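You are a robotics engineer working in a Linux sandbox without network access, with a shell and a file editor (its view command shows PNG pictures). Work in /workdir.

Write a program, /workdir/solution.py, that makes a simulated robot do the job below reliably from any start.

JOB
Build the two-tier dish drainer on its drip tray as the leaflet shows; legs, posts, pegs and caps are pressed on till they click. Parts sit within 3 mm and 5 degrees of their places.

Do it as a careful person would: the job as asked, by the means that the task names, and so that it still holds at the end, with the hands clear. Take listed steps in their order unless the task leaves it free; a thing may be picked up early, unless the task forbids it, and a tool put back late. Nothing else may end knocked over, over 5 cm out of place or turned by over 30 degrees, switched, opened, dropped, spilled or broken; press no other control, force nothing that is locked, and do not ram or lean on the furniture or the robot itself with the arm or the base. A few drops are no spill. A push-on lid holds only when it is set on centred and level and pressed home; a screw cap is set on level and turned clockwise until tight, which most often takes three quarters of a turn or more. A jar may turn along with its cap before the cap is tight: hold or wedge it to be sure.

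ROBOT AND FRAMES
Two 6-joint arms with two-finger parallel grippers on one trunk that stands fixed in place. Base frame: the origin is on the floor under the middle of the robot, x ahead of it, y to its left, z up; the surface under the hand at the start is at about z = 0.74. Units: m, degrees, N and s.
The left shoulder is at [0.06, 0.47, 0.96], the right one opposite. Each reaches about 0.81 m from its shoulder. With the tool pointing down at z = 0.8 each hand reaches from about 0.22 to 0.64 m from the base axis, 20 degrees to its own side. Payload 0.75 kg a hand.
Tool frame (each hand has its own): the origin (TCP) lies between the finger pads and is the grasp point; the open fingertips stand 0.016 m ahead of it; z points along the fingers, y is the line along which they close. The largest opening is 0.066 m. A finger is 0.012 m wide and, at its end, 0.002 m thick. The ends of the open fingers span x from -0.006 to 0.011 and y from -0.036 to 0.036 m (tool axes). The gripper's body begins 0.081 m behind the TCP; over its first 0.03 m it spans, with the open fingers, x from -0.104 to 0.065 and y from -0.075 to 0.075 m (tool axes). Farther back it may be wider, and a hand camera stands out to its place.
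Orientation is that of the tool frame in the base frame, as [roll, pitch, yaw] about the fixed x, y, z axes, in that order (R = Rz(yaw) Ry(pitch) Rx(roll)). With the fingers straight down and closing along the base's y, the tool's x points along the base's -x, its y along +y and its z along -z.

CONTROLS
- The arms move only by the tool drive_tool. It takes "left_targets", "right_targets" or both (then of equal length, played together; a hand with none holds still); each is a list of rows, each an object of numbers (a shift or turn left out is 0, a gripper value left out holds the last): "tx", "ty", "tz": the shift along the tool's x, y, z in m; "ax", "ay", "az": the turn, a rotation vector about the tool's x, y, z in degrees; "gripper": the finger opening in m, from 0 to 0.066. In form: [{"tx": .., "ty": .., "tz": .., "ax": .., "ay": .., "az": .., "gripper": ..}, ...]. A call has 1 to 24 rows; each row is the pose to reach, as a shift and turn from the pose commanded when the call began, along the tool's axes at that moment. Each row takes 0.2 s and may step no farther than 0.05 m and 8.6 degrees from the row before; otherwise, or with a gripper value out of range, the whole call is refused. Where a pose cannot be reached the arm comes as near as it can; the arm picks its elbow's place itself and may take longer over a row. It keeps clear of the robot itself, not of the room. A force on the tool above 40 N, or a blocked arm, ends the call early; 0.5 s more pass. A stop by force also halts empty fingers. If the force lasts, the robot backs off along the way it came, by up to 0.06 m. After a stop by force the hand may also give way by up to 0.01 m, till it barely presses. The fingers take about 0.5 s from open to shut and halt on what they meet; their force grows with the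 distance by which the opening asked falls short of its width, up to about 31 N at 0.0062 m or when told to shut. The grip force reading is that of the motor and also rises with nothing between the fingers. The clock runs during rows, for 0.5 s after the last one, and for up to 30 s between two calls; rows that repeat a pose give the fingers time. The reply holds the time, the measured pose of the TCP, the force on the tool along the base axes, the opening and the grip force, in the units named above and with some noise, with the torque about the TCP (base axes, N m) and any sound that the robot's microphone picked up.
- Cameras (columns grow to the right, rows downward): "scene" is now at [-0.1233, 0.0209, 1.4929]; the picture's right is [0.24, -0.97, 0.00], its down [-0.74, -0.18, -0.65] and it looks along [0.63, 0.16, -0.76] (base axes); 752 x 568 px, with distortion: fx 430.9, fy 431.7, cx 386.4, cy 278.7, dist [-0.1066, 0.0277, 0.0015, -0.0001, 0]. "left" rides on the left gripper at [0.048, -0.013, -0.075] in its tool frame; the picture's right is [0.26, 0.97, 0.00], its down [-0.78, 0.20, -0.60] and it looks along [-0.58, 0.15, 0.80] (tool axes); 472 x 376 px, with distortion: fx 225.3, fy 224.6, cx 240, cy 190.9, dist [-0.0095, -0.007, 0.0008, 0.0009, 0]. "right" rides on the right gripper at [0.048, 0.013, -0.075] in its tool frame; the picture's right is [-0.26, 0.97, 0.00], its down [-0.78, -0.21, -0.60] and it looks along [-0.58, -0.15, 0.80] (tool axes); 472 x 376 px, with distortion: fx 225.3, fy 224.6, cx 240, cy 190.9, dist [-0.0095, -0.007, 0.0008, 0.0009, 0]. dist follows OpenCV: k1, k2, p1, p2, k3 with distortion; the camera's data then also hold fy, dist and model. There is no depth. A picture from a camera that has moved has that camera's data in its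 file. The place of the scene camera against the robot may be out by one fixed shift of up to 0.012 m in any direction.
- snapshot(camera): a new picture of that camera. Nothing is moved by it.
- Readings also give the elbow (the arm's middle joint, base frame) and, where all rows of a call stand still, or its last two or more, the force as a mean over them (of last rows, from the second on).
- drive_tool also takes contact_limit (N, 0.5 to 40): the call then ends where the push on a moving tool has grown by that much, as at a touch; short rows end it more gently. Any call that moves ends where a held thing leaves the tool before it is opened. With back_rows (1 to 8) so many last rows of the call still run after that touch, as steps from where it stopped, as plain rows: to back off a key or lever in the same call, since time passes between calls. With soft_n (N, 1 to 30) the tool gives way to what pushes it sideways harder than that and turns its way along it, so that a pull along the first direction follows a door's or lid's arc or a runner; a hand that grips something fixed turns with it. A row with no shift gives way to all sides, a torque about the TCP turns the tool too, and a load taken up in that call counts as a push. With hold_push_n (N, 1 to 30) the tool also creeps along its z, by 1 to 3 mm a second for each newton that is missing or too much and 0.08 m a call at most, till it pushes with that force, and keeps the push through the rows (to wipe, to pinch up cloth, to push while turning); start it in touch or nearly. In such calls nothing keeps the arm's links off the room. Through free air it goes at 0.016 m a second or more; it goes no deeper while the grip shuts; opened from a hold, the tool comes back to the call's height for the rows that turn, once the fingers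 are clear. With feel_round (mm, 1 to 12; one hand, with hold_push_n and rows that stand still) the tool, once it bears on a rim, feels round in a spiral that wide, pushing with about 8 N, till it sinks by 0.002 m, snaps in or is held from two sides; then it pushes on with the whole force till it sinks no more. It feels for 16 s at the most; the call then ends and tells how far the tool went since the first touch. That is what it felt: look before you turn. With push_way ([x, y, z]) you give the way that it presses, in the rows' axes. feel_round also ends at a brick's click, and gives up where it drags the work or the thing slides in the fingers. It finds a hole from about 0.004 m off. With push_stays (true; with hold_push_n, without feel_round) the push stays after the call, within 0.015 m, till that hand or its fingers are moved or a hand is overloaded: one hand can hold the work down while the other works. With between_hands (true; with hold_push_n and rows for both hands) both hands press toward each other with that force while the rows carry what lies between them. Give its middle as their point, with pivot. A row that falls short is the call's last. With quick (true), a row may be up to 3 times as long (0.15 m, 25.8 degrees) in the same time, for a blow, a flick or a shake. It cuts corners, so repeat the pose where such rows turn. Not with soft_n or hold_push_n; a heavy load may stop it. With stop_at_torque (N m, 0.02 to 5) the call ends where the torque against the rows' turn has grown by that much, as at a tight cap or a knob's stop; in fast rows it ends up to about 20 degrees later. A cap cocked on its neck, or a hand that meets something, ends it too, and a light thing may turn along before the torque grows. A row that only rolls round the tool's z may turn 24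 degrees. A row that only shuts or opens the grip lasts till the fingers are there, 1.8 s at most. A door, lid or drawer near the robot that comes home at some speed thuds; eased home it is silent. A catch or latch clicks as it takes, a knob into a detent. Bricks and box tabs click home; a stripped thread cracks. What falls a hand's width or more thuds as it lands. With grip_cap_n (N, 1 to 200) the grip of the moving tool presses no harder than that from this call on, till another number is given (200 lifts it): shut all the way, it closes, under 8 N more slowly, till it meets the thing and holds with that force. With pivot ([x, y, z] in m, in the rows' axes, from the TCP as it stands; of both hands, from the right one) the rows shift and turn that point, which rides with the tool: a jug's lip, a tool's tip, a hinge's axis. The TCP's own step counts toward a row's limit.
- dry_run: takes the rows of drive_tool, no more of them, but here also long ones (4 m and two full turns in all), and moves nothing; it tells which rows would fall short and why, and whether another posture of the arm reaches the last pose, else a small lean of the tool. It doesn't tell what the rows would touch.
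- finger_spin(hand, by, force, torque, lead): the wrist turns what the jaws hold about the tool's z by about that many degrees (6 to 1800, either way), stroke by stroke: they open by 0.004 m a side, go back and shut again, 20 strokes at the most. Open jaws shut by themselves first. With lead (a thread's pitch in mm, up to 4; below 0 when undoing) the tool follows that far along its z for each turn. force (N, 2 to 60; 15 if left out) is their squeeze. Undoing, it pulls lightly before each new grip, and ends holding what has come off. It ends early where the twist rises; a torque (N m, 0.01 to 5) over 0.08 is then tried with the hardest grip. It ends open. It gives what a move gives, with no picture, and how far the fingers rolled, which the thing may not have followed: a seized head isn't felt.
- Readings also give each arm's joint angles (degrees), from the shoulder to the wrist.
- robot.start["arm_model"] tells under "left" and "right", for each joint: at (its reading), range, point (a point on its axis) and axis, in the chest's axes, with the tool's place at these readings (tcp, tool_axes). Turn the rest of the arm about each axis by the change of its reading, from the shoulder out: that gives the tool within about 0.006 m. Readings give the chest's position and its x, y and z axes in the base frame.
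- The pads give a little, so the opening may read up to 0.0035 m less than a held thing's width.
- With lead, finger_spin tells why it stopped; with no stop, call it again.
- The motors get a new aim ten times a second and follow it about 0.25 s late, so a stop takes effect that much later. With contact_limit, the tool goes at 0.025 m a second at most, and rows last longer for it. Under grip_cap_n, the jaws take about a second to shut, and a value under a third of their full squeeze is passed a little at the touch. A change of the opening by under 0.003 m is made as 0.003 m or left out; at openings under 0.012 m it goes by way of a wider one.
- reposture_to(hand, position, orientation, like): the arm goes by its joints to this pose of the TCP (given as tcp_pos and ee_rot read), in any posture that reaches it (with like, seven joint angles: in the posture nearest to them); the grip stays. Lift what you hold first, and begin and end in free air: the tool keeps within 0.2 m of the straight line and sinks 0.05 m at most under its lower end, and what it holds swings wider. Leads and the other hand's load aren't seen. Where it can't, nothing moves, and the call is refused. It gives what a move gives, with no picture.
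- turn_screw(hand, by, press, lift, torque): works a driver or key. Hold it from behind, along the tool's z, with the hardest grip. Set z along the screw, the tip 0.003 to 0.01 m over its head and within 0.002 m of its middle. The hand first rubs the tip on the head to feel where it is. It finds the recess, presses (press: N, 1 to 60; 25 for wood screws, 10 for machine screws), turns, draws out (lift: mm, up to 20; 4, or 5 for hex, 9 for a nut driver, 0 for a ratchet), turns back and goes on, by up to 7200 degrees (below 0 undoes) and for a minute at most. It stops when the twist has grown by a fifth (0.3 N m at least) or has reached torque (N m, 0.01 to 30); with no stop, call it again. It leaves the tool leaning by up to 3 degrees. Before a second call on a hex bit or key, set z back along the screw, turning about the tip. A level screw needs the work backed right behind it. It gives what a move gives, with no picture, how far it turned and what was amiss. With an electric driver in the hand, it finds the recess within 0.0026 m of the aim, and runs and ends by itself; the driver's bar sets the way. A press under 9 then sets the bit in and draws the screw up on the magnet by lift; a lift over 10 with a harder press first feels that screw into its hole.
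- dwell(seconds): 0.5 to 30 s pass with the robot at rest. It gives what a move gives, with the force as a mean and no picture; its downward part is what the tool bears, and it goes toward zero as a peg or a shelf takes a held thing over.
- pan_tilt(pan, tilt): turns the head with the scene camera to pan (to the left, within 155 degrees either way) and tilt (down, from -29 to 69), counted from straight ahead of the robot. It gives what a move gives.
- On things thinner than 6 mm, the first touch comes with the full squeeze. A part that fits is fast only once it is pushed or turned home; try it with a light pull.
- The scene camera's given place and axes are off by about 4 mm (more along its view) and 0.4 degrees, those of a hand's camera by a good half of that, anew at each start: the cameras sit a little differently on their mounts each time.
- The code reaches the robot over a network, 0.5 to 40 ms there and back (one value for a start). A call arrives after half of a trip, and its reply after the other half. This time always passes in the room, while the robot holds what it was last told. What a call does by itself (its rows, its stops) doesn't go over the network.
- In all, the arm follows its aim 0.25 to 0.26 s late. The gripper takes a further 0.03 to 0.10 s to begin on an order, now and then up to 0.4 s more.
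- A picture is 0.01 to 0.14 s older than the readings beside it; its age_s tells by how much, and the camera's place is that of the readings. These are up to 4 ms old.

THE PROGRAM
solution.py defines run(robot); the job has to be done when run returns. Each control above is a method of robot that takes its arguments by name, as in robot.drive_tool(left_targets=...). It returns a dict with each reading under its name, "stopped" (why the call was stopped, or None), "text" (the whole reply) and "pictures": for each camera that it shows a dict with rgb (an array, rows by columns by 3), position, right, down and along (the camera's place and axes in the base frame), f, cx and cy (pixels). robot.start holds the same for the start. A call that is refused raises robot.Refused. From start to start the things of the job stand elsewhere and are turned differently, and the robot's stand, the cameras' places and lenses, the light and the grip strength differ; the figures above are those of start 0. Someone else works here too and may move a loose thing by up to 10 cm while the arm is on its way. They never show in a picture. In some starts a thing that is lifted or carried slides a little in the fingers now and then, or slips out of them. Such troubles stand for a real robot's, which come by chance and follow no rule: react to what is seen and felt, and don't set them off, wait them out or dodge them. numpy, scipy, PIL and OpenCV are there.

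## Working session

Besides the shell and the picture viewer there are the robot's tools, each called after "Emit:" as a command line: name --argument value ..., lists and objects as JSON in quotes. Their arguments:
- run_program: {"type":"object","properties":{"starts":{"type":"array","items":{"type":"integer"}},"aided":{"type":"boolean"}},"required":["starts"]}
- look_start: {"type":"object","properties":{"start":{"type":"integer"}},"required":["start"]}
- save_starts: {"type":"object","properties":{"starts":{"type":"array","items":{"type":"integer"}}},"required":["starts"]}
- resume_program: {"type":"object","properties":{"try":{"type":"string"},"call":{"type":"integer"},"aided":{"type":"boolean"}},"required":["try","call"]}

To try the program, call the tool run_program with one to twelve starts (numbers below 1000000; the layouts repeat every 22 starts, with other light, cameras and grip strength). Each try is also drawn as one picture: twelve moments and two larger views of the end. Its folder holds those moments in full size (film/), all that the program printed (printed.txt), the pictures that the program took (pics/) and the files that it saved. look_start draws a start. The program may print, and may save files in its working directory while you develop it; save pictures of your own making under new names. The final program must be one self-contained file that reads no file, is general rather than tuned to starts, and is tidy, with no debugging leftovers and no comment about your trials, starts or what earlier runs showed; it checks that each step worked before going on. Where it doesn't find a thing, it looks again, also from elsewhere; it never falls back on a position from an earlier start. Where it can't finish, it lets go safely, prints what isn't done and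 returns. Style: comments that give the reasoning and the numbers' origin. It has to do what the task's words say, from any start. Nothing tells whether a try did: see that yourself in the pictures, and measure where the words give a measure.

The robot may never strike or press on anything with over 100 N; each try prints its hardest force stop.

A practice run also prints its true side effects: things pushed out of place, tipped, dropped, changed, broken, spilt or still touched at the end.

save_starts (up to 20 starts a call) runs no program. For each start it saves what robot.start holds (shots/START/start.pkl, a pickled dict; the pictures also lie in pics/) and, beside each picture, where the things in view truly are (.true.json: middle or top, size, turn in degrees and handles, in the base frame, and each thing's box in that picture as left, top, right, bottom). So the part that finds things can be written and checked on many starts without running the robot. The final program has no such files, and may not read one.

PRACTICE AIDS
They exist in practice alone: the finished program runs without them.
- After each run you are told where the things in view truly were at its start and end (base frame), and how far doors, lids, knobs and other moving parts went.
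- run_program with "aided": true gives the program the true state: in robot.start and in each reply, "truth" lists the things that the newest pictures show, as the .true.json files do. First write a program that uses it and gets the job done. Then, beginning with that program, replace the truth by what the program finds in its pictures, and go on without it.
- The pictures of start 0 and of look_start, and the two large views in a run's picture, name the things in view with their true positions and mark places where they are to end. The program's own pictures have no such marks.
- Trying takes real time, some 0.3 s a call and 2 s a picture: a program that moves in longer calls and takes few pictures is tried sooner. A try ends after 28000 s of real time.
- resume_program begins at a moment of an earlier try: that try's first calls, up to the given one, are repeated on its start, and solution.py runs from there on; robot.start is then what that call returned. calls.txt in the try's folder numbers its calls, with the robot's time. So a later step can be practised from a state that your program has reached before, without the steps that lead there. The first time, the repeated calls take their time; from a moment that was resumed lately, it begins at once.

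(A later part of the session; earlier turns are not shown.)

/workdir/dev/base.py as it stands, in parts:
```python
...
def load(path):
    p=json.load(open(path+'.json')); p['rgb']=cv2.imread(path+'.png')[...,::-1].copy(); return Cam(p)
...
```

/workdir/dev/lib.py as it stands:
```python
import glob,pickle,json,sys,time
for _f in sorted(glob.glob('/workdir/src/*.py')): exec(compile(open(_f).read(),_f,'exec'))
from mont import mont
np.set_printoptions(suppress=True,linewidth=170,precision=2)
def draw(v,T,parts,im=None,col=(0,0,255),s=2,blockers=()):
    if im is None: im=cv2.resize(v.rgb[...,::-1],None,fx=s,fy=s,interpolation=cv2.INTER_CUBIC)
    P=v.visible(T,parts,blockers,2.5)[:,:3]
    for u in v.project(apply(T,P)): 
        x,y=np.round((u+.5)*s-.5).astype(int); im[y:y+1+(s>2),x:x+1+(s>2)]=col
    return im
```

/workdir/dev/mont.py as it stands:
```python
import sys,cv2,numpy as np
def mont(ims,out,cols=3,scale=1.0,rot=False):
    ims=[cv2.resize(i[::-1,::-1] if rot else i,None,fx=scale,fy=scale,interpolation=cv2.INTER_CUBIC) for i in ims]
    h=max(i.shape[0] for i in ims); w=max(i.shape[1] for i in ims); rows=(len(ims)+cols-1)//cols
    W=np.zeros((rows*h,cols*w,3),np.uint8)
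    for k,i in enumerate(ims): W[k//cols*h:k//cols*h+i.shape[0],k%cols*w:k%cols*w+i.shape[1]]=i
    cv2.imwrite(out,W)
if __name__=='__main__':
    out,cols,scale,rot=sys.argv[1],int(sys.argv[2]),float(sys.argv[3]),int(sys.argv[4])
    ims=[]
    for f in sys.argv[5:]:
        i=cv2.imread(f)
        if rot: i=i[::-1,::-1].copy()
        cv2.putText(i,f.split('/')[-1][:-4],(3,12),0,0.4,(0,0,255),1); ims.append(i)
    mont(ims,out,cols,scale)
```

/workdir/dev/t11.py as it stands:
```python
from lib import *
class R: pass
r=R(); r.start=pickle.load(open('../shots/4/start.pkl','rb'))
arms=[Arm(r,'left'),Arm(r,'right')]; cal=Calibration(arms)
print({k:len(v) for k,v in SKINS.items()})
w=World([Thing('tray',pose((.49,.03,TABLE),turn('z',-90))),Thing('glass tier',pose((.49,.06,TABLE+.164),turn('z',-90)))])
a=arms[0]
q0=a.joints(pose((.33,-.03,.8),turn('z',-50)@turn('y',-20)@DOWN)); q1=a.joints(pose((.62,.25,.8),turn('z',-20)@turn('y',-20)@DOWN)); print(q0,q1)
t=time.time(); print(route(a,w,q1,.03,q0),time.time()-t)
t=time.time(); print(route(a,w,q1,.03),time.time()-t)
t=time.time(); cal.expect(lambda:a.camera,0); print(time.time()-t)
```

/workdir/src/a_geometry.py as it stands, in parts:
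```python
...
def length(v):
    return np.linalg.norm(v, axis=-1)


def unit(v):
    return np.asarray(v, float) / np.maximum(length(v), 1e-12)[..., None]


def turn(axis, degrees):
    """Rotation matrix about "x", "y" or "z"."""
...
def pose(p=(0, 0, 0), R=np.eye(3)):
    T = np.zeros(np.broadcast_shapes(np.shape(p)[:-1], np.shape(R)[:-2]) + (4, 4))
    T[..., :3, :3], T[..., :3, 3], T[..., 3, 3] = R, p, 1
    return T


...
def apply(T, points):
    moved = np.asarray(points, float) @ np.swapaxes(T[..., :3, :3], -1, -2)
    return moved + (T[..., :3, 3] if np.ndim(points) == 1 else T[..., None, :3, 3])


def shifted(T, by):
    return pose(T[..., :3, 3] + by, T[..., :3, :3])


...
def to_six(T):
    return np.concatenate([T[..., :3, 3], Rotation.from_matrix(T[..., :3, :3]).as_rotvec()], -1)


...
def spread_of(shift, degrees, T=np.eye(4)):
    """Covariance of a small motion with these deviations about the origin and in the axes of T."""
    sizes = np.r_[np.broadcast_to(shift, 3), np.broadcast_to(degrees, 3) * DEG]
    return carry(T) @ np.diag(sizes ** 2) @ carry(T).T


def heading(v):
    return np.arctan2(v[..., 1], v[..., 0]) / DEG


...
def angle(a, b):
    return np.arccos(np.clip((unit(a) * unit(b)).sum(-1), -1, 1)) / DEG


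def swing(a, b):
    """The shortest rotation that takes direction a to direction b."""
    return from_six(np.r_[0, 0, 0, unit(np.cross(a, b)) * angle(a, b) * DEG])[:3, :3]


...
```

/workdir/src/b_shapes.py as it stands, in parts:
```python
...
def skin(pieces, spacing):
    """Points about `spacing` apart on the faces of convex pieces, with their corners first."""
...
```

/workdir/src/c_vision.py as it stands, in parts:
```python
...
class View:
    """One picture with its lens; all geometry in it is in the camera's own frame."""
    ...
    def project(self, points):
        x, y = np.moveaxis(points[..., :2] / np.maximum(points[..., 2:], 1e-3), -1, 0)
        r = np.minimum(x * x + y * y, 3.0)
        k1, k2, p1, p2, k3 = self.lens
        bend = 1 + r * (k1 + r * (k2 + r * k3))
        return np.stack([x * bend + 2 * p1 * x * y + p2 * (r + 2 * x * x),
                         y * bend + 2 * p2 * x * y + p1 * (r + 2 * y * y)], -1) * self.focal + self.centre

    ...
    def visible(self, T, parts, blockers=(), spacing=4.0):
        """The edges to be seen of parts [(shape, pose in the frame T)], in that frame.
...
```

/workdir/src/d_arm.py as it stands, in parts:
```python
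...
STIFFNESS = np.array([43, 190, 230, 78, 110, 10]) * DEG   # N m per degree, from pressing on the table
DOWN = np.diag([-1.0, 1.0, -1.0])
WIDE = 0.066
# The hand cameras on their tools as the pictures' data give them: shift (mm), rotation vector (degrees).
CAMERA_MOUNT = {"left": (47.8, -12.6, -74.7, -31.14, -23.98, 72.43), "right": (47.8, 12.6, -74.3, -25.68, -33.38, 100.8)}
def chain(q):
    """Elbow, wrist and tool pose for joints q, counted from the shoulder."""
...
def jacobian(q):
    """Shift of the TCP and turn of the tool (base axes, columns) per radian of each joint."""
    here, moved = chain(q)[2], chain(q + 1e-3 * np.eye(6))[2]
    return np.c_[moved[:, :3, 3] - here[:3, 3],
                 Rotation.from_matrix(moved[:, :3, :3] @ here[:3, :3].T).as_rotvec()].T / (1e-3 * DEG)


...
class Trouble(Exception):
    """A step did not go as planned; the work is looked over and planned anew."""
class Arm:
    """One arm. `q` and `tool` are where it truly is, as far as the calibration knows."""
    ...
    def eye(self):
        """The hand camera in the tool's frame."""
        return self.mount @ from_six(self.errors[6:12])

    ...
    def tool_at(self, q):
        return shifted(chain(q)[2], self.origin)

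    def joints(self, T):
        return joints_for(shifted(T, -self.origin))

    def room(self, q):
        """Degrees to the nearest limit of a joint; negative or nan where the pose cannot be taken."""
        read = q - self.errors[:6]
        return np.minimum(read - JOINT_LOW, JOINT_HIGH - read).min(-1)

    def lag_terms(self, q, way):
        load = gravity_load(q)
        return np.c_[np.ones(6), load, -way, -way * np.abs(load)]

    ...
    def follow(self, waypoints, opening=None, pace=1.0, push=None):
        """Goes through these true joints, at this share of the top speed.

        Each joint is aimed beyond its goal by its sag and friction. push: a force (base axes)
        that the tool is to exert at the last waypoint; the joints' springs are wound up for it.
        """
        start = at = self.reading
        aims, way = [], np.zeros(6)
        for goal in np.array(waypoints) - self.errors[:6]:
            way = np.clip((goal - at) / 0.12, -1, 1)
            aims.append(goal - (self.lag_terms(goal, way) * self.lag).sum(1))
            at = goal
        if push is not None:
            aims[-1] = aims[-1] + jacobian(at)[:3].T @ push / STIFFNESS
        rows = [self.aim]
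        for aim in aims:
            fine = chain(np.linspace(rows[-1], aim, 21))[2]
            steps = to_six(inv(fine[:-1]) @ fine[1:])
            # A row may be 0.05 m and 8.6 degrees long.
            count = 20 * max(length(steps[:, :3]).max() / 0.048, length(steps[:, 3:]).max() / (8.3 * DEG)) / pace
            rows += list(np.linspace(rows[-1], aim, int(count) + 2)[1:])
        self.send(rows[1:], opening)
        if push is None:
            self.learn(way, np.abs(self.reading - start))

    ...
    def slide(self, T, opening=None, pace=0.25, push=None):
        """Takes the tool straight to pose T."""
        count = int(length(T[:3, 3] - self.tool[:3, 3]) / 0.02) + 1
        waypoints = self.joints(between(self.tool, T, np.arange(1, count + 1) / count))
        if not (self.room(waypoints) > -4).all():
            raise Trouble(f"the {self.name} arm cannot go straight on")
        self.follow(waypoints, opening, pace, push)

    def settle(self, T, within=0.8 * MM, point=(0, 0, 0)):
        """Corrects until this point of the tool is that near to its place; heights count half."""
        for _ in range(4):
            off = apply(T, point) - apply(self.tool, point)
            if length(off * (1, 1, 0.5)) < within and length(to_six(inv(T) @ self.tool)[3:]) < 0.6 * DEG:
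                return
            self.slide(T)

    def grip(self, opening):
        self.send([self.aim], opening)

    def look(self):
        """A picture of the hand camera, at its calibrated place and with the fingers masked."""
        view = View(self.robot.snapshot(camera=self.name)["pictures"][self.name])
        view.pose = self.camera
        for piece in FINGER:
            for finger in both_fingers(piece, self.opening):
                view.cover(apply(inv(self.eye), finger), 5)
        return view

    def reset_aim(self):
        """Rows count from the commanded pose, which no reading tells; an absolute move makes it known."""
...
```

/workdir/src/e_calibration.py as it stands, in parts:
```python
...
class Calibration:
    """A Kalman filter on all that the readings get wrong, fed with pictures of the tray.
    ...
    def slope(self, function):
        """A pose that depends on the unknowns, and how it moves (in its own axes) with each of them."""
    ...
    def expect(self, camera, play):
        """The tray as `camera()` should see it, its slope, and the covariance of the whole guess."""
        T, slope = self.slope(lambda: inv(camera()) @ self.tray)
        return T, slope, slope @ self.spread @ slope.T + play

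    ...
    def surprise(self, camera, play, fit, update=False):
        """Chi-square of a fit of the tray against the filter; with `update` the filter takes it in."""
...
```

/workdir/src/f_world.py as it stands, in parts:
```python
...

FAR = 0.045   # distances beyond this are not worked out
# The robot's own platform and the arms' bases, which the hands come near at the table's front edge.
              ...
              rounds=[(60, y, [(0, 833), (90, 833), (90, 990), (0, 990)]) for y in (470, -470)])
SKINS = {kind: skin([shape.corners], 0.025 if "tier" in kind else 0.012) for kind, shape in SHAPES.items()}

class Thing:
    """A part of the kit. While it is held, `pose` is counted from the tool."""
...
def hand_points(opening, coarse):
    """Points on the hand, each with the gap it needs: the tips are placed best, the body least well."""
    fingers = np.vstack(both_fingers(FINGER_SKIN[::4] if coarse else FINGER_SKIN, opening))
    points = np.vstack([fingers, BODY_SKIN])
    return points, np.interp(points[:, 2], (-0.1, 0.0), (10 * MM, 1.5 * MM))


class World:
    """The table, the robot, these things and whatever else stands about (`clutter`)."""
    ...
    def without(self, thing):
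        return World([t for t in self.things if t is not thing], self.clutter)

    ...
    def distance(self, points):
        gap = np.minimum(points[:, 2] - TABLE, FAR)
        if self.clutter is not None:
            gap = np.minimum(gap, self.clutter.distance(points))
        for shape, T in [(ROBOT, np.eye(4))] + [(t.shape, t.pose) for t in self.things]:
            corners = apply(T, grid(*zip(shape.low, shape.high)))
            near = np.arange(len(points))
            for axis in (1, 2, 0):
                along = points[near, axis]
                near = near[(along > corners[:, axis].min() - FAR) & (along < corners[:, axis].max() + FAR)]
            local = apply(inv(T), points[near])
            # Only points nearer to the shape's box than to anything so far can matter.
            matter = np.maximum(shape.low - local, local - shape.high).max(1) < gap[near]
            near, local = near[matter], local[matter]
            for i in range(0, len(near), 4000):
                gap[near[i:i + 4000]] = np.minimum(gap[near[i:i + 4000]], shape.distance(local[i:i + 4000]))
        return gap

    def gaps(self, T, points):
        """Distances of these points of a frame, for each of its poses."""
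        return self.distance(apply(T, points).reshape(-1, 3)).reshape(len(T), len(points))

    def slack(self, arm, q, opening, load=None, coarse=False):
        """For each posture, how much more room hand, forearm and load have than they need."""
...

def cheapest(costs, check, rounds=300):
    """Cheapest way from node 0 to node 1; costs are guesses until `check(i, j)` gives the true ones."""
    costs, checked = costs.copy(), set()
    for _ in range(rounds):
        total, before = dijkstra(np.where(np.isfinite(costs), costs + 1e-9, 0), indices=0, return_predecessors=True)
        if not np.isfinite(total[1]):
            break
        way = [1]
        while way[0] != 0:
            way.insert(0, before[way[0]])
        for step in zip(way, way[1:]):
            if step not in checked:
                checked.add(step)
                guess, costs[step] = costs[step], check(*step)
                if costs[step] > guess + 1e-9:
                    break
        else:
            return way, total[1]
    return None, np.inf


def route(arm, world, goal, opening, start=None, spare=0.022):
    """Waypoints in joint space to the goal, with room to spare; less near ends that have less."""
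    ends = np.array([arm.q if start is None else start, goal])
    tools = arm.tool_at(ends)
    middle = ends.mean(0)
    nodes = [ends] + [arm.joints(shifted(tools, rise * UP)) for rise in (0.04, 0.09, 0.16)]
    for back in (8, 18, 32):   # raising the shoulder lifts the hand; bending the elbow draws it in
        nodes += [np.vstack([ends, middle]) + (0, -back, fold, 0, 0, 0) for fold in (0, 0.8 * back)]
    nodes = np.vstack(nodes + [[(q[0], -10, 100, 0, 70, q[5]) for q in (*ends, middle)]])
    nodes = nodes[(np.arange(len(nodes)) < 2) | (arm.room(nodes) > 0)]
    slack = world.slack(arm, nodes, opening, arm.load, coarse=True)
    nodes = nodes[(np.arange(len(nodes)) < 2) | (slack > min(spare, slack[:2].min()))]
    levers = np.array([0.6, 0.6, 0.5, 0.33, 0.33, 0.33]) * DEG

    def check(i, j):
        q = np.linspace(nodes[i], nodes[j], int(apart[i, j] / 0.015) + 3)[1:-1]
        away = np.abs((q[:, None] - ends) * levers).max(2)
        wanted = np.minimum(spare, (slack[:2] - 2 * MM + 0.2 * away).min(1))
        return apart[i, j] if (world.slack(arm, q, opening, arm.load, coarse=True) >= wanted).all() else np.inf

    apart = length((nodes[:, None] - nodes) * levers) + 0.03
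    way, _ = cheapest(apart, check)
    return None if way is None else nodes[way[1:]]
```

```bash
cd /workdir/dev; cat >> t11.py <<'E'
print(w.slack(a,np.array([a.q,q0,q1]),.03)*1000, a.room(np.array([a.q,q0,q1])))
q0=a.joints(pose((.28,-.03,.8),turn('z',-50)@turn('y',-20)@DOWN)); q1=a.joints(pose((.62,.33,.8),turn('z',-20)@turn('y',-20)@DOWN))
print(w.slack(a,np.array([a.q,q0,q1]),.03)*1000)
t=time.time(); print(route(a,w,q1,.03,q0),time.time()-t)
t=time.time(); print(route(a,w,q1,.03),time.time()-t)
E
python3 t11.py
```

```text
{'tray': 1029, 'plate tier': 191, 'glass tier': 191, 'leg': 33, 'post': 81, 'cup': 175, 'peg': 31, 'cap': 19}
[-63.2   41.9   79.33   7.06  39.47 -17.89] [-21.63  47.84  67.68   0.8   44.49  -2.1 ]
None 0.4870600700378418
None 0.18343663215637207
0.0052640438079833984
[23.   18.49  3.76] [18.13 22.47 21.66]
[23. 23. 23.]
[[-68.53  30.5   85.96  10.42  36.95 -25.84]
 [-40.88   8.89  81.3    3.42  38.61  -8.38]
 [-13.24  39.47  75.33  -3.24  45.38   8.64]
 [-13.24  43.27  76.64  -3.57  40.26   9.09]] 0.4460747241973877
[[-31.97  18.89  78.78  -1.75  65.07 -20.76]
 [-13.24  43.27  76.64  -3.57  40.26   9.09]] 0.008750200271606445
```

```bash
cd /workdir; python3 - <<'E'
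p='src/f_world.py'; s=open(p).read()
s=s.replace('''FAR = 0.045 ''','''FAR = 0.05 ''')
s=s.replace('''SKINS = {kind: skin([shape.corners], 0.025 if "tier" in kind else 0.012) for kind, shape in SHAPES.items()}''',
'''SKINS = {kind: skin([shape.corners], max(0.012, 0.1 * shape.high[0])) for kind, shape in SHAPES.items()}''')
s=s.replace('''        gap = np.minimum(points[:, 2] - TABLE, FAR)
        if self.clutter is not None:
            gap = np.minimum(gap, self.clutter.distance(points))
''','''        """How far these points are from everything but the table."""
        gap = np.full(len(points), FAR) if self.clutter is None else self.clutter.distance(points)
''')
a=s.index('    def gaps(self'); b=s.index('def cheapest')
s=s[:a]+'''    def slack(self, arm, q, opening, load=None, coarse=False, table_weight=1.0):
        """For each posture, how much more room hand, forearm and load have than they need."""
        elbow, wrist, tool = chain(q)
        points, need = hand_points(opening, coarse)
        if load is not None:
            points = np.vstack([points, apply(load.pose, SKINS[load.kind])])
            need = np.r_[need, np.zeros(len(points) - len(need))]
        # The forearm counts as the line along its underside, with 0.025 m to either side.
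        forearm = np.linspace(elbow, wrist, 12, axis=1)[:, 4:] + arm.origin - 0.02 * UP
        points = np.concatenate([apply(shifted(tool, arm.origin), points), forearm], 1)
        need = np.r_[need, np.full(8, 0.025)]
        gap = self.distance(points.reshape(-1, 3)).reshape(points.shape[:2]) - need
        return np.minimum(gap, table_weight * (points[..., 2] - TABLE - need)).min(1)


'''+s[b:]
s=s.replace('''def route(arm, world, goal, opening, start=None, spare=0.022):''','''def route(arm, world, start, goal, opening, spare):''')
s=s.replace('''np.array([arm.q if start is None else start, goal])''','''np.array([start, goal])''')
open(p,'w').write(s)
E
cat > src/g_grasps.py <<'E'
# ---------------------------------------------------------------- grasps

PAD = np.array([4.7, 0, 10]) * MM   # the middle of a fingertip's pad, in the tool's frame
HOVER = 0.035                       # grasps and seats are approached from this far above


class Grasps:
    """The ways to hold one kind of part.

    poses[k, v]: the tool in the part's frame. The variants v of a grasp k are the same thing
    to the part, by its symmetry, so one may be used to pick it and another to put it down.
    """

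    def __init__(self, entries, spins):
        points, yaws, leans, self.widths, self.costs = (np.array(column, float) for column in zip(*entries))
        # With a positive lean the tool points away from the side that its camera is on.
        self.poses = (pose(R=turn("z", spins)) @ (pose(points * MM, turn("z", yaws) @ turn("y", -leans) @ DOWN)
                                                  @ pose(-PAD))[:, None])
        self.widths = self.widths * MM


def round_grasps(heights, width, most=135):
    """Across the axis at these heights (mm), from any side and at any lean."""
    leans = [lean for lean in (0, 12, 24, 34, 42, 50, 58, 66, 78, 90, 102, 114, 124, 135) if lean <= most]
    return Grasps([((0, 0, height), 0, side * lean, width, 0.3 * i + (lean / 60) ** 2)
                   for i, height in enumerate(heights) for lean in leans for side in ((1, -1) if lean else (1,))],
                  np.arange(0, 360, 15))


def tier_grasps(ribbed):
    """Pinching a wall, rib or stud, with any lean in its plane; the nearer the middle, the better."""
    holds = [((WALL_X, 0, 18), 90, 3.2), ((0, WALL_Y, 18), 0, 3.2)]
    if ribbed:
        holds += [((x, 0, 15), 90, 2.9) for x in (0, 44, 88)]
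    else:
        holds += [((0, 0, 14), yaw, 8.8) for yaw in range(0, 180, 20)] + [((PEG_PITCH, 0, 14), 90, 8.8)]
    return Grasps([(point, yaw + flip, lean, width, length(np.array(point)) / 100 + (lean / 50) ** 2)
                   for point, yaw, width in holds for flip in (0, 180) for lean in (-36, -24, -12, 0, 12, 24, 36, 46, 54)],
                  np.array([0, 180]))


GRASPS = {"leg": round_grasps([19], 20.7), "post": round_grasps([75, 50], 20.7), "peg": round_grasps([30], 19.5),
          "cap": round_grasps([10.5], 24.1), "cup": round_grasps([72, 45], 54.4),
          "plate tier": tier_grasps(True), "glass tier": tier_grasps(False)}


def rate(arm, world, tools, widths, pressing=False, quick=False):
    """The cost of closing or opening the fingers at these tool poses; infinite where it cannot be done."""
    q = arm.joints(shifted(tools, np.array([0, 0.4, 1.1])[:, None, None] * HOVER * UP))
    room = arm.room(q).min(0)
    if pressing:   # the shoulder's aim must be able to go on beyond the seat
        room = np.minimum(room, JOINT_HIGH[1] - 3 - q[0, :, 1] + arm.errors[1])
    lowest = apply(tools, BODY_SKIN[::3])[..., 2].min(1)
    costs = np.where((room > 1) & (lowest > TABLE + 8 * MM), 3 / np.maximum(room, 1), np.inf)
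    if not quick:
        for width in np.unique(widths):
            chosen = np.isfinite(costs) & (widths == width)
            least = np.full(len(tools), FAR)
            for level_q in q:
                if chosen.any():
                    slack = world.slack(arm, level_q[chosen], min(width + 7 * MM, WIDE), table_weight=12)
                    least[chosen] = np.minimum(least[chosen], slack)
                    chosen &= least > 0
            costs += np.where(least > 0, 6 * MM / (least + 1.5 * MM), np.inf) * (widths == width or 0 if False else 1) * 0
            costs = np.where(widths == width, np.where(least > 0, costs + 6 * MM / (np.abs(least) + 1.5 * MM), np.inf), costs)
    return costs
E
python3 - <<'E'
p='/workdir/src/g_grasps.py'; s=open(p).read()
a=s.index('    if not quick:')
s=s[:a]+'''    if quick:
        return costs
    least = np.where(np.isfinite(costs), FAR, 0.0)
    for width, postures in itertools.product(np.unique(widths), q):
        chosen = (least > 0) & (widths == width)
        if chosen.any():
            slack = world.slack(arm, postures[chosen], min(width + 7 * MM, WIDE), table_weight=12)
            least[chosen] = np.minimum(least[chosen], slack)
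    return np.where(least > 0, costs + 6 * MM / (np.abs(least) + 1.5 * MM), np.inf)


def options(arm, world, kind, T, pressing=False, quick=False):
    """Costs [grasp, variant] of holding a part of this kind that is at pose T."""
    grasps = GRASPS[kind]
    shape = grasps.poses.shape[:2]
    widths = np.repeat(grasps.widths, shape[1])
    return rate(arm, world, (T @ grasps.poses).reshape(-1, 4, 4), widths, pressing, quick).reshape(shape)
'''
s=s.replace('np.array([0, 0.4, 1.1])[:, None, None] * HOVER * UP))','np.array([0, 0.4, 1.1])[:, None, None] * HOVER * UP))')
open(p,'w').write(s)
E
cat > dev/truthw.py <<'E'
KIND={'drip tray':'tray','plate tier':'plate tier','glass tier':'glass tier','short leg':'leg','long post':'post','cutlery cup':'cup','corner cap':'cap'}
def from_truth(t):
    k=KIND.get(t['name'],'peg' if 'peg' in t['name'] else None)
    if k is None: return None
    c=np.array(t['centre']); S=SHAPES[k]
    if t['tilt']>45:
        R=turn('z',t['yaw'])@turn('y',90); return Thing(k,pose(np.r_[c[:2],t['foot_top_z'][0]+S.high[0]]-R[:,2]*S.high[2]/2,R))
    return Thing(k,pose(np.r_[c[:2],t['foot_top_z'][0]],turn('z',t['yaw'])))
def truth_things(s):
    seen={}
    for c in ('scene','left','right'):
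        for t in json.load(open(f'/workdir/shots/{s}/pics/000_{c}.true.json'))['things']: seen[(t['name'],tuple(t['centre']))]=t
    return [t for t in map(from_truth,seen.values()) if t]
E
cat > dev/t12.py <<'E'
from lib import *
exec(open('truthw.py').read())
np.seterr(all='ignore')
class R: pass
r=R(); r.start=pickle.load(open('../shots/4/start.pkl','rb'))
arms=[Arm(r,'left'),Arm(r,'right')]; cal=Calibration(arms)
# self-collision of grasps
for k,g in GRASPS.items():
    out=[]
    for i in range(len(g.poses)):
        p,need=hand_points(min(g.widths[i]+.007,WIDE),False)
        d=min(SHAPES[k].distance(apply(shifted(g.poses[i,0],h*UP),p)).min() for h in (0,))
        out.append(round(d*1000,1))
    print(k,g.poses.shape,out)
th=truth_things(4); w=World(th)
for t in th:
    if t.kind=='tray': continue
    t0=time.time(); c=[options(a,w.without(t),t.kind,t.pose) for a in arms]
    print(t.kind,t.middle,[int(np.isfinite(x).sum()) for x in c],'%.2f'%(time.time()-t0))
E
cd dev; python3 t12.py
```

```text
leg (27, 24, 4, 4) [np.float64(3.9), np.float64(3.9), np.float64(3.9), np.float64(3.8), np.float64(3.6), np.float64(3.6), np.float64(3.5), np.float64(3.5), np.float64(3.5), np.float64(3.5), np.float64(3.7), np.float64(3.6), np.float64(3.9), np.float64(3.7), np.float64(4.0), np.float64(4.1), np.float64(4.0), np.float64(4.1), np.float64(4.1), np.float64(4.0), np.float64(4.1), np.float64(4.0), np.float64(3.7), np.float64(3.8), np.float64(3.6), np.float64(3.6), np.float64(3.5)]
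post (54, 24, 4, 4) [np.float64(3.9), np.float64(3.9), np.float64(3.9), np.float64(3.8), np.float64(3.6), np.float64(3.6), np.float64(3.5), np.float64(3.5), np.float64(3.5), np.float64(3.5), np.float64(3.7), np.float64(3.6), np.float64(3.9), np.float64(3.7), np.float64(4.0), np.float64(4.1), np.float64(4.0), np.float64(4.1), np.float64(4.1), np.float64(4.0), np.float64(4.1), np.float64(4.0), np.float64(3.7), np.float64(3.8), np.float64(3.6), np.float64(3.6), np.float64(3.5), np.float64(3.9), np.float64(3.9), np.float64(3.9), np.float64(3.8), np.float64(3.6), np.float64(3.6), np.float64(3.5), np.float64(3.5), np.float64(3.5), np.float64(3.5), np.float64(3.7), np.float64(3.6), np.float64(3.9), np.float64(3.7), np.float64(4.0), np.float64(4.1), np.float64(4.0), np.float64(4.1), np.float64(4.1), np.float64(4.0), np.float64(4.1), np.float64(4.0), np.float64(3.7), np.float64(3.8), np.float64(3.6), np.float64(3.6), np.float64(3.5)]
peg (27, 24, 4, 4) [np.float64(2.6), np.float64(2.6), np.float64(2.6), np.float64(2.6), np.float64(2.3), np.float64(2.4), np.float64(2.3), np.float64(2.3), np.float64(2.3), np.float64(2.3), np.float64(2.4), np.float64(2.3), np.float64(2.6), np.float64(2.5), np.float64(2.8), np.float64(2.8), np.float64(2.8), np.float64(2.8), np.float64(2.8), np.float64(2.8), np.float64(2.8), np.float64(2.8), np.float64(2.8), np.float64(2.7), np.float64(2.8), np.float64(2.7), np.float64(2.7)]
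cap (27, 24, 4, 4) [np.float64(3.9), np.float64(3.9), np.float64(3.8), np.float64(3.8), np.float64(3.6), np.float64(3.6), np.float64(3.5), np.float64(3.5), np.float64(3.5), np.float64(3.5), np.float64(3.7), np.float64(3.6), np.float64(3.8), np.float64(3.7), np.float64(4.0), np.float64(4.0), np.float64(4.0), np.float64(4.0), np.float64(4.0), np.float64(4.0), np.float64(4.0), np.float64(4.0), np.float64(3.8), np.float64(4.0), np.float64(3.7), np.float64(3.9), np.float64(3.7)]
cup (54, 24, 4, 4) [np.float64(3.9), np.float64(3.8), np.float64(3.7), np.float64(3.7), np.float64(3.5), np.float64(3.6), np.float64(3.5), np.float64(3.5), np.float64(3.5), np.float64(3.5), np.float64(3.6), np.float64(3.5), np.float64(3.7), np.float64(3.6), np.float64(3.8), np.float64(3.8), np.float64(3.9), np.float64(3.9), np.float64(3.9), np.float64(3.9), np.float64(3.8), np.float64(3.8), np.float64(3.6), np.float64(3.6), np.float64(3.5), np.float64(3.5), np.float64(3.5), np.float64(3.9), np.float64(3.9), np.float64(3.9), np.float64(3.9), np.float64(3.9), np.float64(3.9), np.float64(3.9), np.float64(3.9), np.float64(3.9), np.float64(3.9), np.float64(3.9), np.float64(3.9), np.float64(3.9), np.float64(3.9), np.float64(3.9), np.float64(3.9), np.float64(3.9), np.float64(3.9), np.float64(3.9), np.float64(3.9), np.float64(3.8), np.float64(3.8), np.float64(3.6), np.float64(3.6), np.float64(3.5), np.float64(3.5), np.float64(3.5)]
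plate tier (90, 2, 4, 4) [np.float64(3.5), np.float64(3.5), np.float64(3.5), np.float64(3.5), np.float64(3.5), np.float64(3.5), np.float64(3.5), np.float64(3.5), np.float64(2.4), np.float64(3.5), np.float64(3.5), np.float64(3.5), np.float64(3.5), np.float64(3.5), np.float64(3.5), np.float64(3.5), np.float64(3.5), np.float64(2.4), np.float64(3.5), np.float64(3.5), np.float64(3.5), np.float64(3.5), np.float64(3.5), np.float64(3.5), np.float64(3.5), np.float64(-0.4), np.float64(-8.7), np.float64(3.5), np.float64(3.5), np.float64(3.5), np.float64(3.5), np.float64(3.5), np.float64(3.5), np.float64(3.5), np.float64(3.4), np.float64(-4.6), np.float64(2.6), np.float64(2.7), np.float64(3.2), np.float64(3.5), np.float64(3.5), np.float64(3.5), np.float64(2.9), np.float64(0.6), np.float64(-0.3), np.float64(2.6), np.float64(2.7), np.float64(3.2), np.float64(3.5), np.float64(3.5), np.float64(3.5), np.float64(2.9), np.float64(0.6), np.float64(-0.3), np.float64(2.6), np.float64(2.7), np.float64(3.2), np.float64(3.5), np.float64(3.5), np.float64(3.5), np.float64(2.9), np.float64(0.6), np.float64(-0.3), np.float64(2.6), np.float64(2.7), np.float64(3.2), np.float64(3.5), np.float64(3.5), np.float64(3.5), np.float64(2.9), np.float64(0.6), np.float64(-0.3), np.float64(2.6), np.float64(2.7), np.float64(3.2), np.float64(3.5), np.float64(3.5), np.float64(3.5), np.float64(2.3), np.float64(-0.9), np.float64(-0.9), np.float64(2.6), np.float64(2.7), np.float64(3.2), np.float64(3.5), np.float64(3.5), np.float64(3.5), np.float64(2.3), np.float64(-0.9), np.float64(-0.9)]
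glass tier (216, 2, 4, 4) [np.float64(3.5), np.float64(3.5), np.float64(3.5), np.float64(3.5), np.float64(3.5), np.float64(3.5), np.float64(3.5), np.float64(3.5), np.float64(3.5), np.float64(3.5), np.float64(3.5), np.float64(3.5), np.float64(3.5), np.float64(3.5), np.float64(3.5), np.float64(3.5), np.float64(3.5), np.float64(3.5), np.float64(3.5), np.float64(3.5), np.float64(3.5), np.float64(3.5), np.float64(3.5), np.float64(3.5), np.float64(3.5), np.float64(-0.4), np.float64(-8.7), np.float64(3.5), np.float64(3.5), np.float64(3.5), np.float64(3.5), np.float64(3.5), np.float64(3.5), np.float64(3.5), np.float64(3.4), np.float64(-4.6), np.float64(-1.0), np.float64(-0.8), np.float64(-0.3), np.float64(0.5), np.float64(0.9), np.float64(0.1), np.float64(-0.3), np.float64(-0.5), np.float64(-0.4), np.float64(-1.0), np.float64(-0.8), np.float64(-0.3), np.float64(0.5), np.float64(0.9), np.float64(0.1), np.float64(-0.3), np.float64(-0.5), np.float64(-0.4), np.float64(-1.0), np.float64(-0.8), np.float64(-0.3), np.float64(0.5), np.float64(0.9), np.float64(0.1), np.float64(-0.3), np.float64(-0.5), np.float64(-1.4), np.float64(-1.0), np.float64(-0.8), np.float64(-0.3), np.float64(0.5), np.float64(0.9), np.float64(0.1), np.float64(-0.3), np.float64(-0.5), np.float64(-1.4), np.float64(-1.0), np.float64(-0.8), np.float64(-0.3), np.float64(0.5), np.float64(0.9), np.float64(0.1), np.float64(-0.3), np.float64(-0.5), np.float64(-1.4), np.float64(-1.0), np.float64(-0.8), np.float64(-0.3), np.float64(0.5), np.float64(0.9), np.float64(0.1), np.float64(-0.3), np.float64(-0.5), np.float64(-1.4), np.float64(-1.0), np.float64(-0.8), np.float64(-0.3), np.float64(0.5), np.float64(0.9), np.float64(0.1), np.float64(-0.3), np.float64(-0.5), np.float64(-0.4), np.float64(-1.0), np.float64(-0.8), np.float64(-0.3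), np.float64(0.5), np.float64(0.9), np.float64(0.1), np.float64(-0.3), np.float64(-0.5), np.float64(-0.4), np.float64(-1.0), np.float64(-0.8), np.float64(-0.3), np.float64(0.5), np.float64(0.9), np.float64(0.1), np.float64(-0.3), np.float64(-0.5), np.float64(-0.4), np.float64(-1.0), np.float64(-0.8), np.float64(-0.3), np.float64(0.5), np.float64(0.9), np.float64(0.1), np.float64(-0.3), np.float64(-0.5), np.float64(-0.4), np.float64(-1.0), np.float64(-0.8), np.float64(-0.3), np.float64(0.5), np.float64(0.9), np.float64(0.1), np.float64(-0.3), np.float64(-0.5), np.float64(-0.4), np.float64(-1.0), np.float64(-0.8), np.float64(-0.3), np.float64(0.5), np.float64(0.9), np.float64(0.1), np.float64(-0.3), np.float64(-0.5), np.float64(-0.4), np.float64(-1.0), np.float64(-0.8), np.float64(-0.3), np.float64(0.5), np.float64(0.9), np.float64(0.1), np.float64(-0.3), np.float64(-0.5), np.float64(-0.4), np.float64(-1.0), np.float64(-0.8), np.float64(-0.3), np.float64(0.5), np.float64(0.9), np.float64(0.1), np.float64(-0.3), np.float64(-0.5), np.float64(-0.4), np.float64(-1.0), np.float64(-0.8), np.float64(-0.3), np.float64(0.5), np.float64(0.9), np.float64(0.1), np.float64(-0.3), np.float64(-0.5), np.float64(-1.4), np.float64(-1.0), np.float64(-0.8), np.float64(-0.3), np.float64(0.5), np.float64(0.9), np.float64(0.1), np.float64(-0.3), np.float64(-0.5), np.float64(-1.4), np.float64(-1.0), np.float64(-0.8), np.float64(-0.3), np.float64(0.5), np.float64(0.9), np.float64(0.1), np.float64(-0.3), np.float64(-0.5), np.float64(-1.4), np.float64(-1.0), np.float64(-0.8), np.float64(-0.3), np.float64(0.5), np.float64(0.9), np.float64(0.1), np.float64(-0.3), np.float64(-0.5), np.float64(-1.4), np.float64(-1.0), np.float64(-0.8), np.float64(-0.3), np.float64(0.5), np.float64(0.9), np.float64(0.1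), np.float64(-0.3), np.float64(-0.5), np.float64(-0.4), np.float64(-1.0), np.float64(-0.8), np.float64(-0.3), np.float64(0.5), np.float64(0.9), np.float64(0.1), np.float64(-0.3), np.float64(-0.5), np.float64(-0.4)]
cup [ 0.52 -0.51  0.78] [0, 489] 0.16
plate tier [0.35 0.35 0.76] [94, 0] 0.03
glass tier [ 0.44 -0.3   0.76] [0, 338] 0.06
leg [0.33 0.16 0.75] [16, 4] 0.05
post [0.49 0.43 0.8 ] [409, 0] 0.22
cap [ 0.64 -0.04  0.75] [0, 2] 0.01
leg [0.26 0.11 0.75] [12, 3] 0.03
post [0.53 0.38 0.8 ] [275, 0] 0.19
cap [0.31 0.04 0.75] [150, 108] 0.10
leg [ 0.35 -0.15  0.75] [0, 11] 0.06
post [0.56 0.33 0.8 ] [255, 0] 0.18
cap [ 0.37 -0.03  0.75] [103, 139] 0.15
leg [ 0.29 -0.07  0.75] [4, 12] 0.03
post [0.58 0.28 0.8 ] [254, 0] 0.12
cap [ 0.33 -0.19  0.75] [3, 104] 0.12
```

```bash
cd /workdir; python3 - <<'E'
p='src/g_grasps.py'; s=open(p).read()
s=s.replace('''    def __init__(self, entries, spins):
        points, yaws, leans, self.widths, self.costs = (np.array(column, float) for column in zip(*entries))
        # With a positive lean the tool points away from the side that its camera is on.
        self.poses = (pose(R=turn("z", spins)) @ (pose(points * MM, turn("z", yaws) @ turn("y", -leans) @ DOWN)
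                                                  @ pose(-PAD))[:, None])
        self.widths = self.widths * MM
''','''    def __init__(self, kind, entries, spins):
        points, yaws, leans, widths, costs = (np.array(column, float) for column in zip(*entries))
        # A positive lean lowers the side of the hand that the camera is on.
        poses = pose(points * MM, turn("z", yaws) @ turn("y", -leans) @ DOWN) @ pose(-PAD)
        clear = np.array([SHAPES[kind].distance(apply(T, hand_points((width + 7) * MM, False)[0])).min() > 0.5 * MM
                          for T, width in zip(poses, widths)])
        self.poses = pose(R=turn("z", spins)) @ poses[clear, None]
        self.widths, self.costs, self.leans, self.points = widths[clear] * MM, costs[clear], leans[clear], points[clear]
''')
s=s.replace('def round_grasps(heights, width, most=135):','def round_grasps(kind, heights, width):')
s=s.replace('''[lean for lean in (0, 12, 24, 34, 42, 50, 58, 66, 78, 90, 102, 114, 124, 135) if lean <= most]''','(0, 12, 24, 34, 42, 50, 58, 66, 78, 90, 102, 114, 124, 135)')
s=s.replace('return Grasps([((0, 0, height)','return Grasps(kind, [((0, 0, height)')
s=s.replace('def tier_grasps(ribbed):','def tier_grasps(kind):').replace('    if ribbed:','    if kind == "plate tier":').replace('return Grasps([(point, yaw','return Grasps(kind, [(point, yaw')
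s=s.replace('(0, 0, 14), yaw','(0, 0, 15.5), yaw').replace('(PEG_PITCH, 0, 14)','(PEG_PITCH, 0, 15.5)')
s=s.replace('''{"leg": round_grasps([19], 20.7), "post": round_grasps([75, 50], 20.7), "peg": round_grasps([30], 19.5),
          "cap": round_grasps([10.5], 24.1), "cup": round_grasps([72, 45], 54.4),
          "plate tier": tier_grasps(True), "glass tier": tier_grasps(False)}''','''{kind: round_grasps(kind, heights, width) for kind, heights, width in (
    ("leg", [19], 20.7), ("post", [75, 50], 20.7), ("peg", [30], 19.5), ("cap", [10.5], 24.1), ("cup", [72, 45], 54.4))}
GRASPS.update({kind: tier_grasps(kind) for kind in ("plate tier", "glass tier")})''')
open(p,'w').write(s)
p='src/d_arm.py'; s=open(p).read()
s=s.replace('''            aims[-1] = aims[-1] + jacobian(at)[:3].T @ push / STIFFNESS
''','''            wound = jacobian(at)[:3].T @ push / STIFFNESS
            aims[-1] = at + wound - (self.lag_terms(at, np.clip(wound / 0.5, -1, 1)) * self.lag).sum(1)
''')
open(p,'w').write(s)
E
cat > src/j_hands.py <<'E'
# ---------------------------------------------------------------- moving and looking

def about(thing_pose, point, shift, degrees):
    """Covariance, in a thing's own axes, of deviations along the outer axes about an outer point."""
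    return spread_of(np.multiply(shift, MM), degrees, inv(thing_pose) @ pose(point))


class Hands:
    """Moves the arms among the things, and keeps the calibration and the things' places up to date."""

    def __init__(self, robot):
        self.robot = robot
        self.arms = [Arm(robot, "left"), Arm(robot, "right")]
        self.calibration = Calibration(self.arms)
        self.loose, self.clutter = [], None
        self.built = [Thing("tray", np.eye(4))]   # these count from the tray

    @property
    def drainer(self):
        return [Thing(part.kind, self.calibration.tray @ part.pose) for part in self.built]

    @property
    def world(self):
        return World(self.loose + self.drainer, self.clutter)

    def travel(self, arm, goal, opening=None):
        """Takes the arm to these joints; the less room there is, the slower."""
        width = arm.opening if opening is None else max(opening, arm.opening)
        for spare, pace in ((0.022, 1.0), (0.010, 0.5), (0.003, 0.25)):
            way = route(arm, self.world, arm.q, goal, width, spare)
            if way is not None:
                # The arm runs 0.25 s late and would cut corners, so it halts at each.
                return arm.follow(np.repeat(way, 2, 0)[:-1], opening, pace)
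        raise Trouble(f"there is no way for the {arm.name} arm")

    def park(self, arm):
        """Out to the arm's own side, clear of the other arm and of the scene camera's view."""
        goal = arm.joints(pose((0.2, 0.66 * arm.side, 1.05), turn("z", 55 * arm.side) @ DOWN))
        if np.abs(arm.q - goal).max() > 8:
            self.travel(arm, goal)

    def blockers(self, view, things):
        return [(t.shape, inv(view.pose) @ t.pose) for t in things
                if angle(t.middle - view.pose[:3, 3], view.pose[:3, 2]) < 75 or "tier" in t.kind]

    def see_drainer(self, arm, view):
        """Fits what is built so far to a hand's picture, and returns the tray's pose as seen from there."""
        play, camera = self.calibration.play(arm.tool), lambda: arm.camera
        expected, _, spread = self.calibration.expect(camera, play)
        held = [] if arm.load is None else [Thing(arm.load.kind, arm.tool @ arm.load.pose)]
        fit = view.fit([(part.shape, part.pose) for part in self.built], expected, 2.25 * spread,
                       self.blockers(view, self.loose + held))
        self.last_fit = fit
        if fit.share < 0.45 or fit.count < 60 or self.calibration.surprise(camera, play, fit) > 45:
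            return None
        self.calibration.surprise(camera, play, fit, update=True)
        view.pose = arm.camera
        return view.pose @ fit.pose

    def calibrate(self, arm, views=7):
        """Looks at the tray from those postures that tell most about the arm's errors."""
        cal, random, count = self.calibration, np.random.default_rng(0), 1500
        outward = heading(cal.tray[:3, 3] - arm.origin)
        R = (turn("z", outward + random.uniform(-75, 75, count)) @ turn("y", random.uniform(-55, 5, count))
             @ DOWN @ turn("z", random.uniform(-140, 140, count)))
        # The camera aims at the tray with the part of its picture that lies beside the fingers.
        targets = apply(cal.tray, random.uniform(-1, 1, (count, 3)) * (0.08, 0.03, 0))
        sight = arm.eye[:3, 3] + random.uniform(0.19, 0.36, (count, 1)) * unit((-0.35, 0.1 * arm.side, 1))
        q = arm.joints(pose(targets - (R @ sight[..., None])[..., 0], R))
        q = q[arm.room(q) > 8]
        q = q[(self.world.slack(arm, q, WIDE, coarse=True) > 0.02) & (arm.tool_at(q)[:, 2, 3] > TABLE + 0.1)][:120]
        slopes = [cal.slope(lambda: inv(arm.tool_at(r + arm.errors[:6]) @ arm.eye) @ cal.tray)[1] for r in q]
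        plays = [cal.play(T) for T in arm.tool_at(q)]
        good, left = 0, list(range(len(q)))
        for _ in range(2 * views):
            gains = np.array([np.linalg.slogdet(np.eye(6) + np.linalg.solve(plays[i], slopes[i] @ cal.spread @ slopes[i].T))[1]
                              for i in left])
            # Until one picture has been fitted the hand may be centimetres off, so it stays high.
            merit = gains - np.abs(q[left] - arm.q).max(1) / 200 if good else arm.tool_at(q[left])[:, 2, 3]
            self.travel(arm, q[left.pop(np.argmax(merit))], WIDE)
            good += self.see_drainer(arm, arm.look()) is not None
            if good == views:
                return
        raise Trouble(f"the {arm.name} camera does not find the tray")

    def see_loose(self, arm, thing, shift=5, yaw=8):
        """Finds a loose thing near where it is thought to be; it rests on the same support."""
        view = arm.look()
        spread = about(thing.pose, thing.middle, (shift, shift, 0.8), (0.5, 0.5, yaw))
        fit = view.fit([(thing.shape, np.eye(4))], inv(view.pose) @ thing.pose, spread,
                       self.blockers(view, self.world.without(thing).things))
        self.last_fit = fit
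        if fit.share < 0.45 or fit.count < 25:
            raise Trouble(f"the {thing.kind} is not where it was")
        thing.pose = view.pose @ fit.pose

    def see_load(self, arm, view, slip=1.0):
        """Finds the held part; between flat pads it is far surer across them than along them."""
        load = arm.load
        spread = about(load.pose, PAD, (2 * slip, 0.7, 2 * slip), (1.2, 3 * slip, 1.2))
        fit = view.fit([(load.shape, np.eye(4))], inv(arm.eye) @ load.pose, spread)
        self.last_fit = fit
        if fit.share > 0.4 and fit.count > 15:
            load.pose = arm.eye @ fit.pose
            return True
        return False
E
cat > dev/harness.py <<'E'
# dev only: logging around the real program
import glob,pickle,sys,time,json,traceback
for _f in sorted(glob.glob('/workdir/src/*.py')): exec(compile(open(_f).read(),_f,'exec'))
exec(open('/workdir/dev/truthw.py').read())
np.set_printoptions(suppress=True,linewidth=200,precision=1); np.seterr(all='ignore')
LOG=open('log.txt','w'); FITS=[]
class Spy:
    def __init__(s,robot): s.r=robot; s.start=robot.start; s.Refused=robot.Refused; s.n=0; s.t=0; s.truth=robot.start.get('truth'); s.pic=None
    def __getattr__(s,name):
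        f=getattr(s.r,name)
        def call(**k):
            r=f(**k); s.n+=1; s.t=r.get('time',s.t); s.last=r
            if r.get('pictures'): s.pic=list(r['pictures'].values())[0]; s.truth=r.get('truth')
            extra=[l for l in r['text'].split('\n') if not any(l.startswith(p) for p in('left_','right_','time','chest','head'))]
            if name!='snapshot' and (r['stopped'] or len(extra)>0): log('   [%s] %s | %s'%(name,r['stopped'],' / '.join(extra)[:300]))
            return r
        return call
SPY=None
def log(*a):
    print('%3d %6.1f'%(SPY.n,SPY.t) if SPY else '',*a,file=LOG); LOG.flush()
def six(T): return to_six(T)/np.repeat([MM,DEG],3)
_fit=View.fit
def fit(self,parts,expected,spread,blockers=(),tries=8):
    t=time.process_time(); f=_fit(self,parts,expected,spread,blockers,tries); names={id(v):k for k,v in SHAPES.items()}
    pk=[(names.get(id(s)),T) for s,T in parts]; bk=[(names.get(id(s)),T) for s,T in blockers]
    im=cv2.resize(self.rgb[...,::-1],None,fx=2,fy=2,interpolation=cv2.INTER_CUBIC)
    try:
        for u in self.project(apply(f.pose,self.visible(f.pose,parts,blockers,2.5)[:,:3])):
            x,y=np.round((u+.5)*2-.5).astype(int); im[y:y+1,x:x+1]=(0,0,255)
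    except Exception as e: pass
    n=len(FITS); FITS.append(n); cv2.putText(im,'%d %s %.2f'%(n,pk[-1][0],f.share),(4,18),0,.6,(0,255,0),2); cv2.imwrite('fit%03d.jpg'%n,im,[cv2.IMWRITE_JPEG_QUALITY,92])
    pickle.dump(dict(pic=SPY.pic,pose=self.pose,free=self.free,parts=pk,blockers=bk,expected=expected,spread=spread,fit=f.pose),open('fit%03d.pkl'%n,'wb'))
    log('  fit',n,pk[-1][0],'share %.2f n %d'%(f.share,f.count),'off',six(inv(expected)@f.pose),'%.1fs'%(time.process_time()-t))
    return f
View.fit=fit
def spy(robot):
    global SPY
    SPY=Spy(robot); return SPY
E
cat > dev/exp1.py <<'E'
exec(open('/workdir/dev/harness.py').read())
def setup(robot,which=(0,1)):
    r=spy(robot); H=Hands(r); cal=H.calibration
    for a in H.arms: a.reset_aim(); H.park(a)
    v=View(r.snapshot(camera='scene')['pictures']['scene']); th=[t for t in map(from_truth,r.truth) if t]
    tray=[t for t in th if t.kind=='tray'][0]; H.loose=[t for t in th if t is not tray]
    cal.place[:]=(*tray.pose[:2,3],heading(tray.pose[:3,0])); cal.spread[-3:,-3:]=np.diag([.002,.002,.7])**2
    H.clutter=type('C',(),{'distance':staticmethod(lambda p:np.minimum(np.maximum(tray.pose[0,3]+.2-p[:,0],np.abs(p[:,1]-tray.pose[1,3])-.22),FAR))})
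    for i in which:
        a=H.arms[i]; H.calibrate(a); log('errors',a.errors[:6],a.errors[6:9]*1e3,a.errors[9:12]/DEG,a.errors[12:]*1e3); log('lag',np.round(a.lag,2).tolist())
        if i!=which[-1]: H.park(a)
    return r,H
def pick(H,a,t,k,v):
    g=GRASPS[t.kind]; op=min(g.widths[k]+.012,WIDE); T=lambda:t.pose@g.poses[k,v]
    log('pick',t.kind,t.middle*1e3,'lean',g.leans[k],'pt',g.points[k],'q',a.joints(T()))
    H.travel(a,a.joints(shifted(T(),HOVER*UP)),op); log(' hover off',six(inv(shifted(T(),HOVER*UP))@a.tool))
    H.see_loose(a,t); a.settle(shifted(T(),.02*UP),1.5*MM); log(' above off',six(inv(shifted(T(),.02*UP))@a.tool))
    a.slide(T()); log(' down off',six(inv(T())@a.tool)); a.settle(T(),1.2*MM); log(' settled off',six(inv(T())@a.tool))
    a.grip(0.); log(' gripped',a.opening*1e3,a.reply[a.name+'_finger_force'],'off',six(inv(T())@a.tool))
    G=inv(a.tool)@t.pose; N=inv(g.poses[k,v]); G[:3,:3]=N[:3,:3]; P=apply(inv(N),PAD); off=apply(inv(a.tool)@t.pose,P)-PAD; off[1]=0
    a.load=Thing(t.kind,shifted(N,off)); H.loose.remove(t)
    a.slide(shifted(a.tool,(HOVER+.02)*UP),pace=.4); log(' lifted',a.opening*1e3)
def insert(H,a,goal,k,v,depth,pushes=(8,12,16,20,24,28)):
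    kind=a.load.kind; g=GRASPS[kind]; cal=H.calibration; tray=cal.tray
    def target(up):
        want=tray@goal@g.poses[k,v]; seat=tray@goal
        if 'tier' in kind: T=min((seat@pose(R=turn('z',y))@inv(a.load.pose) for y in(0,180)),key=lambda T:length(to_six(inv(want)@T)[3:]))
        else:
            R=swing(want[:3,:3]@a.load.pose[:3,2],seat[:3,2])@want[:3,:3]; T=pose(seat[:3,3]-R@a.load.pose[:3,3],R)
        return shifted(T,up*UP)
    log('insert',kind,'q',a.joints(target(0)))
    H.travel(a,a.joints(target(HOVER)))
    for i,up in enumerate((depth+.005,)*3):
        view=a.look(); H.see_load(a,view,1 if i==0 else .5); seen=H.see_drainer(a,view)
        tray=seen if seen is not None else cal.tray
        off=inv(tray@goal)@a.tool@a.load.pose; log(' seen',seen is not None,'part at',off[:3,3]*1e3,'axis',off[:2,2]/DEG,'vs filter',(apply(tray,goal[:3,3])-apply(cal.tray,goal[:3,3]))*1e3)
        if i==2: break
        a.slide(target(up)); a.settle(target(up))
    state=lambda:(lambda off:('at',off[:3,3]*1e3,'axis',off[:2,2]/DEG,'F',a.force,'open %.1f'%(a.opening*1e3)))(inv(tray@goal)@a.tool@a.load.pose)
    a.slide(target(0),pace=.12); log(' down',*state())
    for F in pushes:
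        a.follow([a.joints(target(0))],pace=.15,push=-F*UP); log(' push',F,*state())
        if 'click' in a.reply['text']: break
    a.follow([a.joints(target(0))],pace=.3,push=-0*UP); log(' relax',*state())
    a.grip(min(g.widths[k]+.009,WIDE)); log(' open',*state())
    a.load=None; a.slide(shifted(a.tool,HOVER*UP)); H.built.append(Thing(kind,goal))
    view=a.look(); H.see_drainer(a,view); part=H.drainer[-1]
    f=view.fit([(part.shape,np.eye(4))],inv(view.pose)@part.pose,spread_of(np.array([1,1,4])*MM,(2,2,1)),H.blockers(view,H.drainer[:-1]))
    SPY.snapshot(camera='scene'); log(' truth',[(t['centre'],t['tilt'],t['foot_top_z']) for t in SPY.truth if KIND.get(t['name'])==kind and length(np.array(t['centre'])-part.middle)<.03],'want',part.middle*1e3)
def best(H,a,t,goal,allow=lambda g:0):
    g=GRASPS[t.kind]; w=H.world.without(t)
    A=options(a,w,t.kind,t.pose); B=options(a,w,t.kind,H.calibration.tray@goal,True); c=A.min(1)+B.min(1)+g.costs+allow(g); k=np.argmin(c)
    return c[k],k,np.argmin(A[k]),np.argmin(B[k])
def do(H,kind,goals,depth,arms=(0,1),allow=lambda g:0,**kw):
    c=[(best(H,H.arms[i],t,goal,allow),i,t,j) for i in arms for t in H.loose if t.kind==kind for j,goal in enumerate(goals)]
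    (cost,k,v0,v1),i,t,j=min(c,key=lambda x:x[0][0]); log('=====',kind,'arm',i,'cost %.1f'%cost,'feasible',sum(np.isfinite(x[0][0]) for x in c),'of',len(c))
    if not np.isfinite(cost): return False
    a=H.arms[i]; H.park(H.arms[1-i]); pick(H,a,t,k,v0); insert(H,a,goals.pop(j),k,v1,depth,**kw); return True
def main(robot):
    r,H=setup(robot)
    studs=[pose(np.array([RACK_X+x,y,STUD_SEAT])*MM) for x,y in CORNERS]
    do(H,'leg',studs,.0124); do(H,'post',studs,.0124); do(H,'cap',studs,.0124); do(H,'leg',studs,.0124)
def run(robot):
    try: main(robot)
    except Exception: log(traceback.format_exc()); print('failed')
E
echo "exec(open('/workdir/dev/exp1.py').read())" > solution.py; cd dev; python3 -c "
from lib import *
t=time.time(); print({k:g.poses.shape[:2] for k,g in GRASPS.items()})"; time python3 -c "from lib import *"
```

```text
{'leg': (27, 24), 'post': (54, 24), 'peg': (27, 24), 'cap': (27, 24), 'cup': (54, 24), 'plate tier': (79, 2), 'glass tier': (203, 2)}
real	0m0.748s
user	0m0.869s
sys	0m0.071s
```

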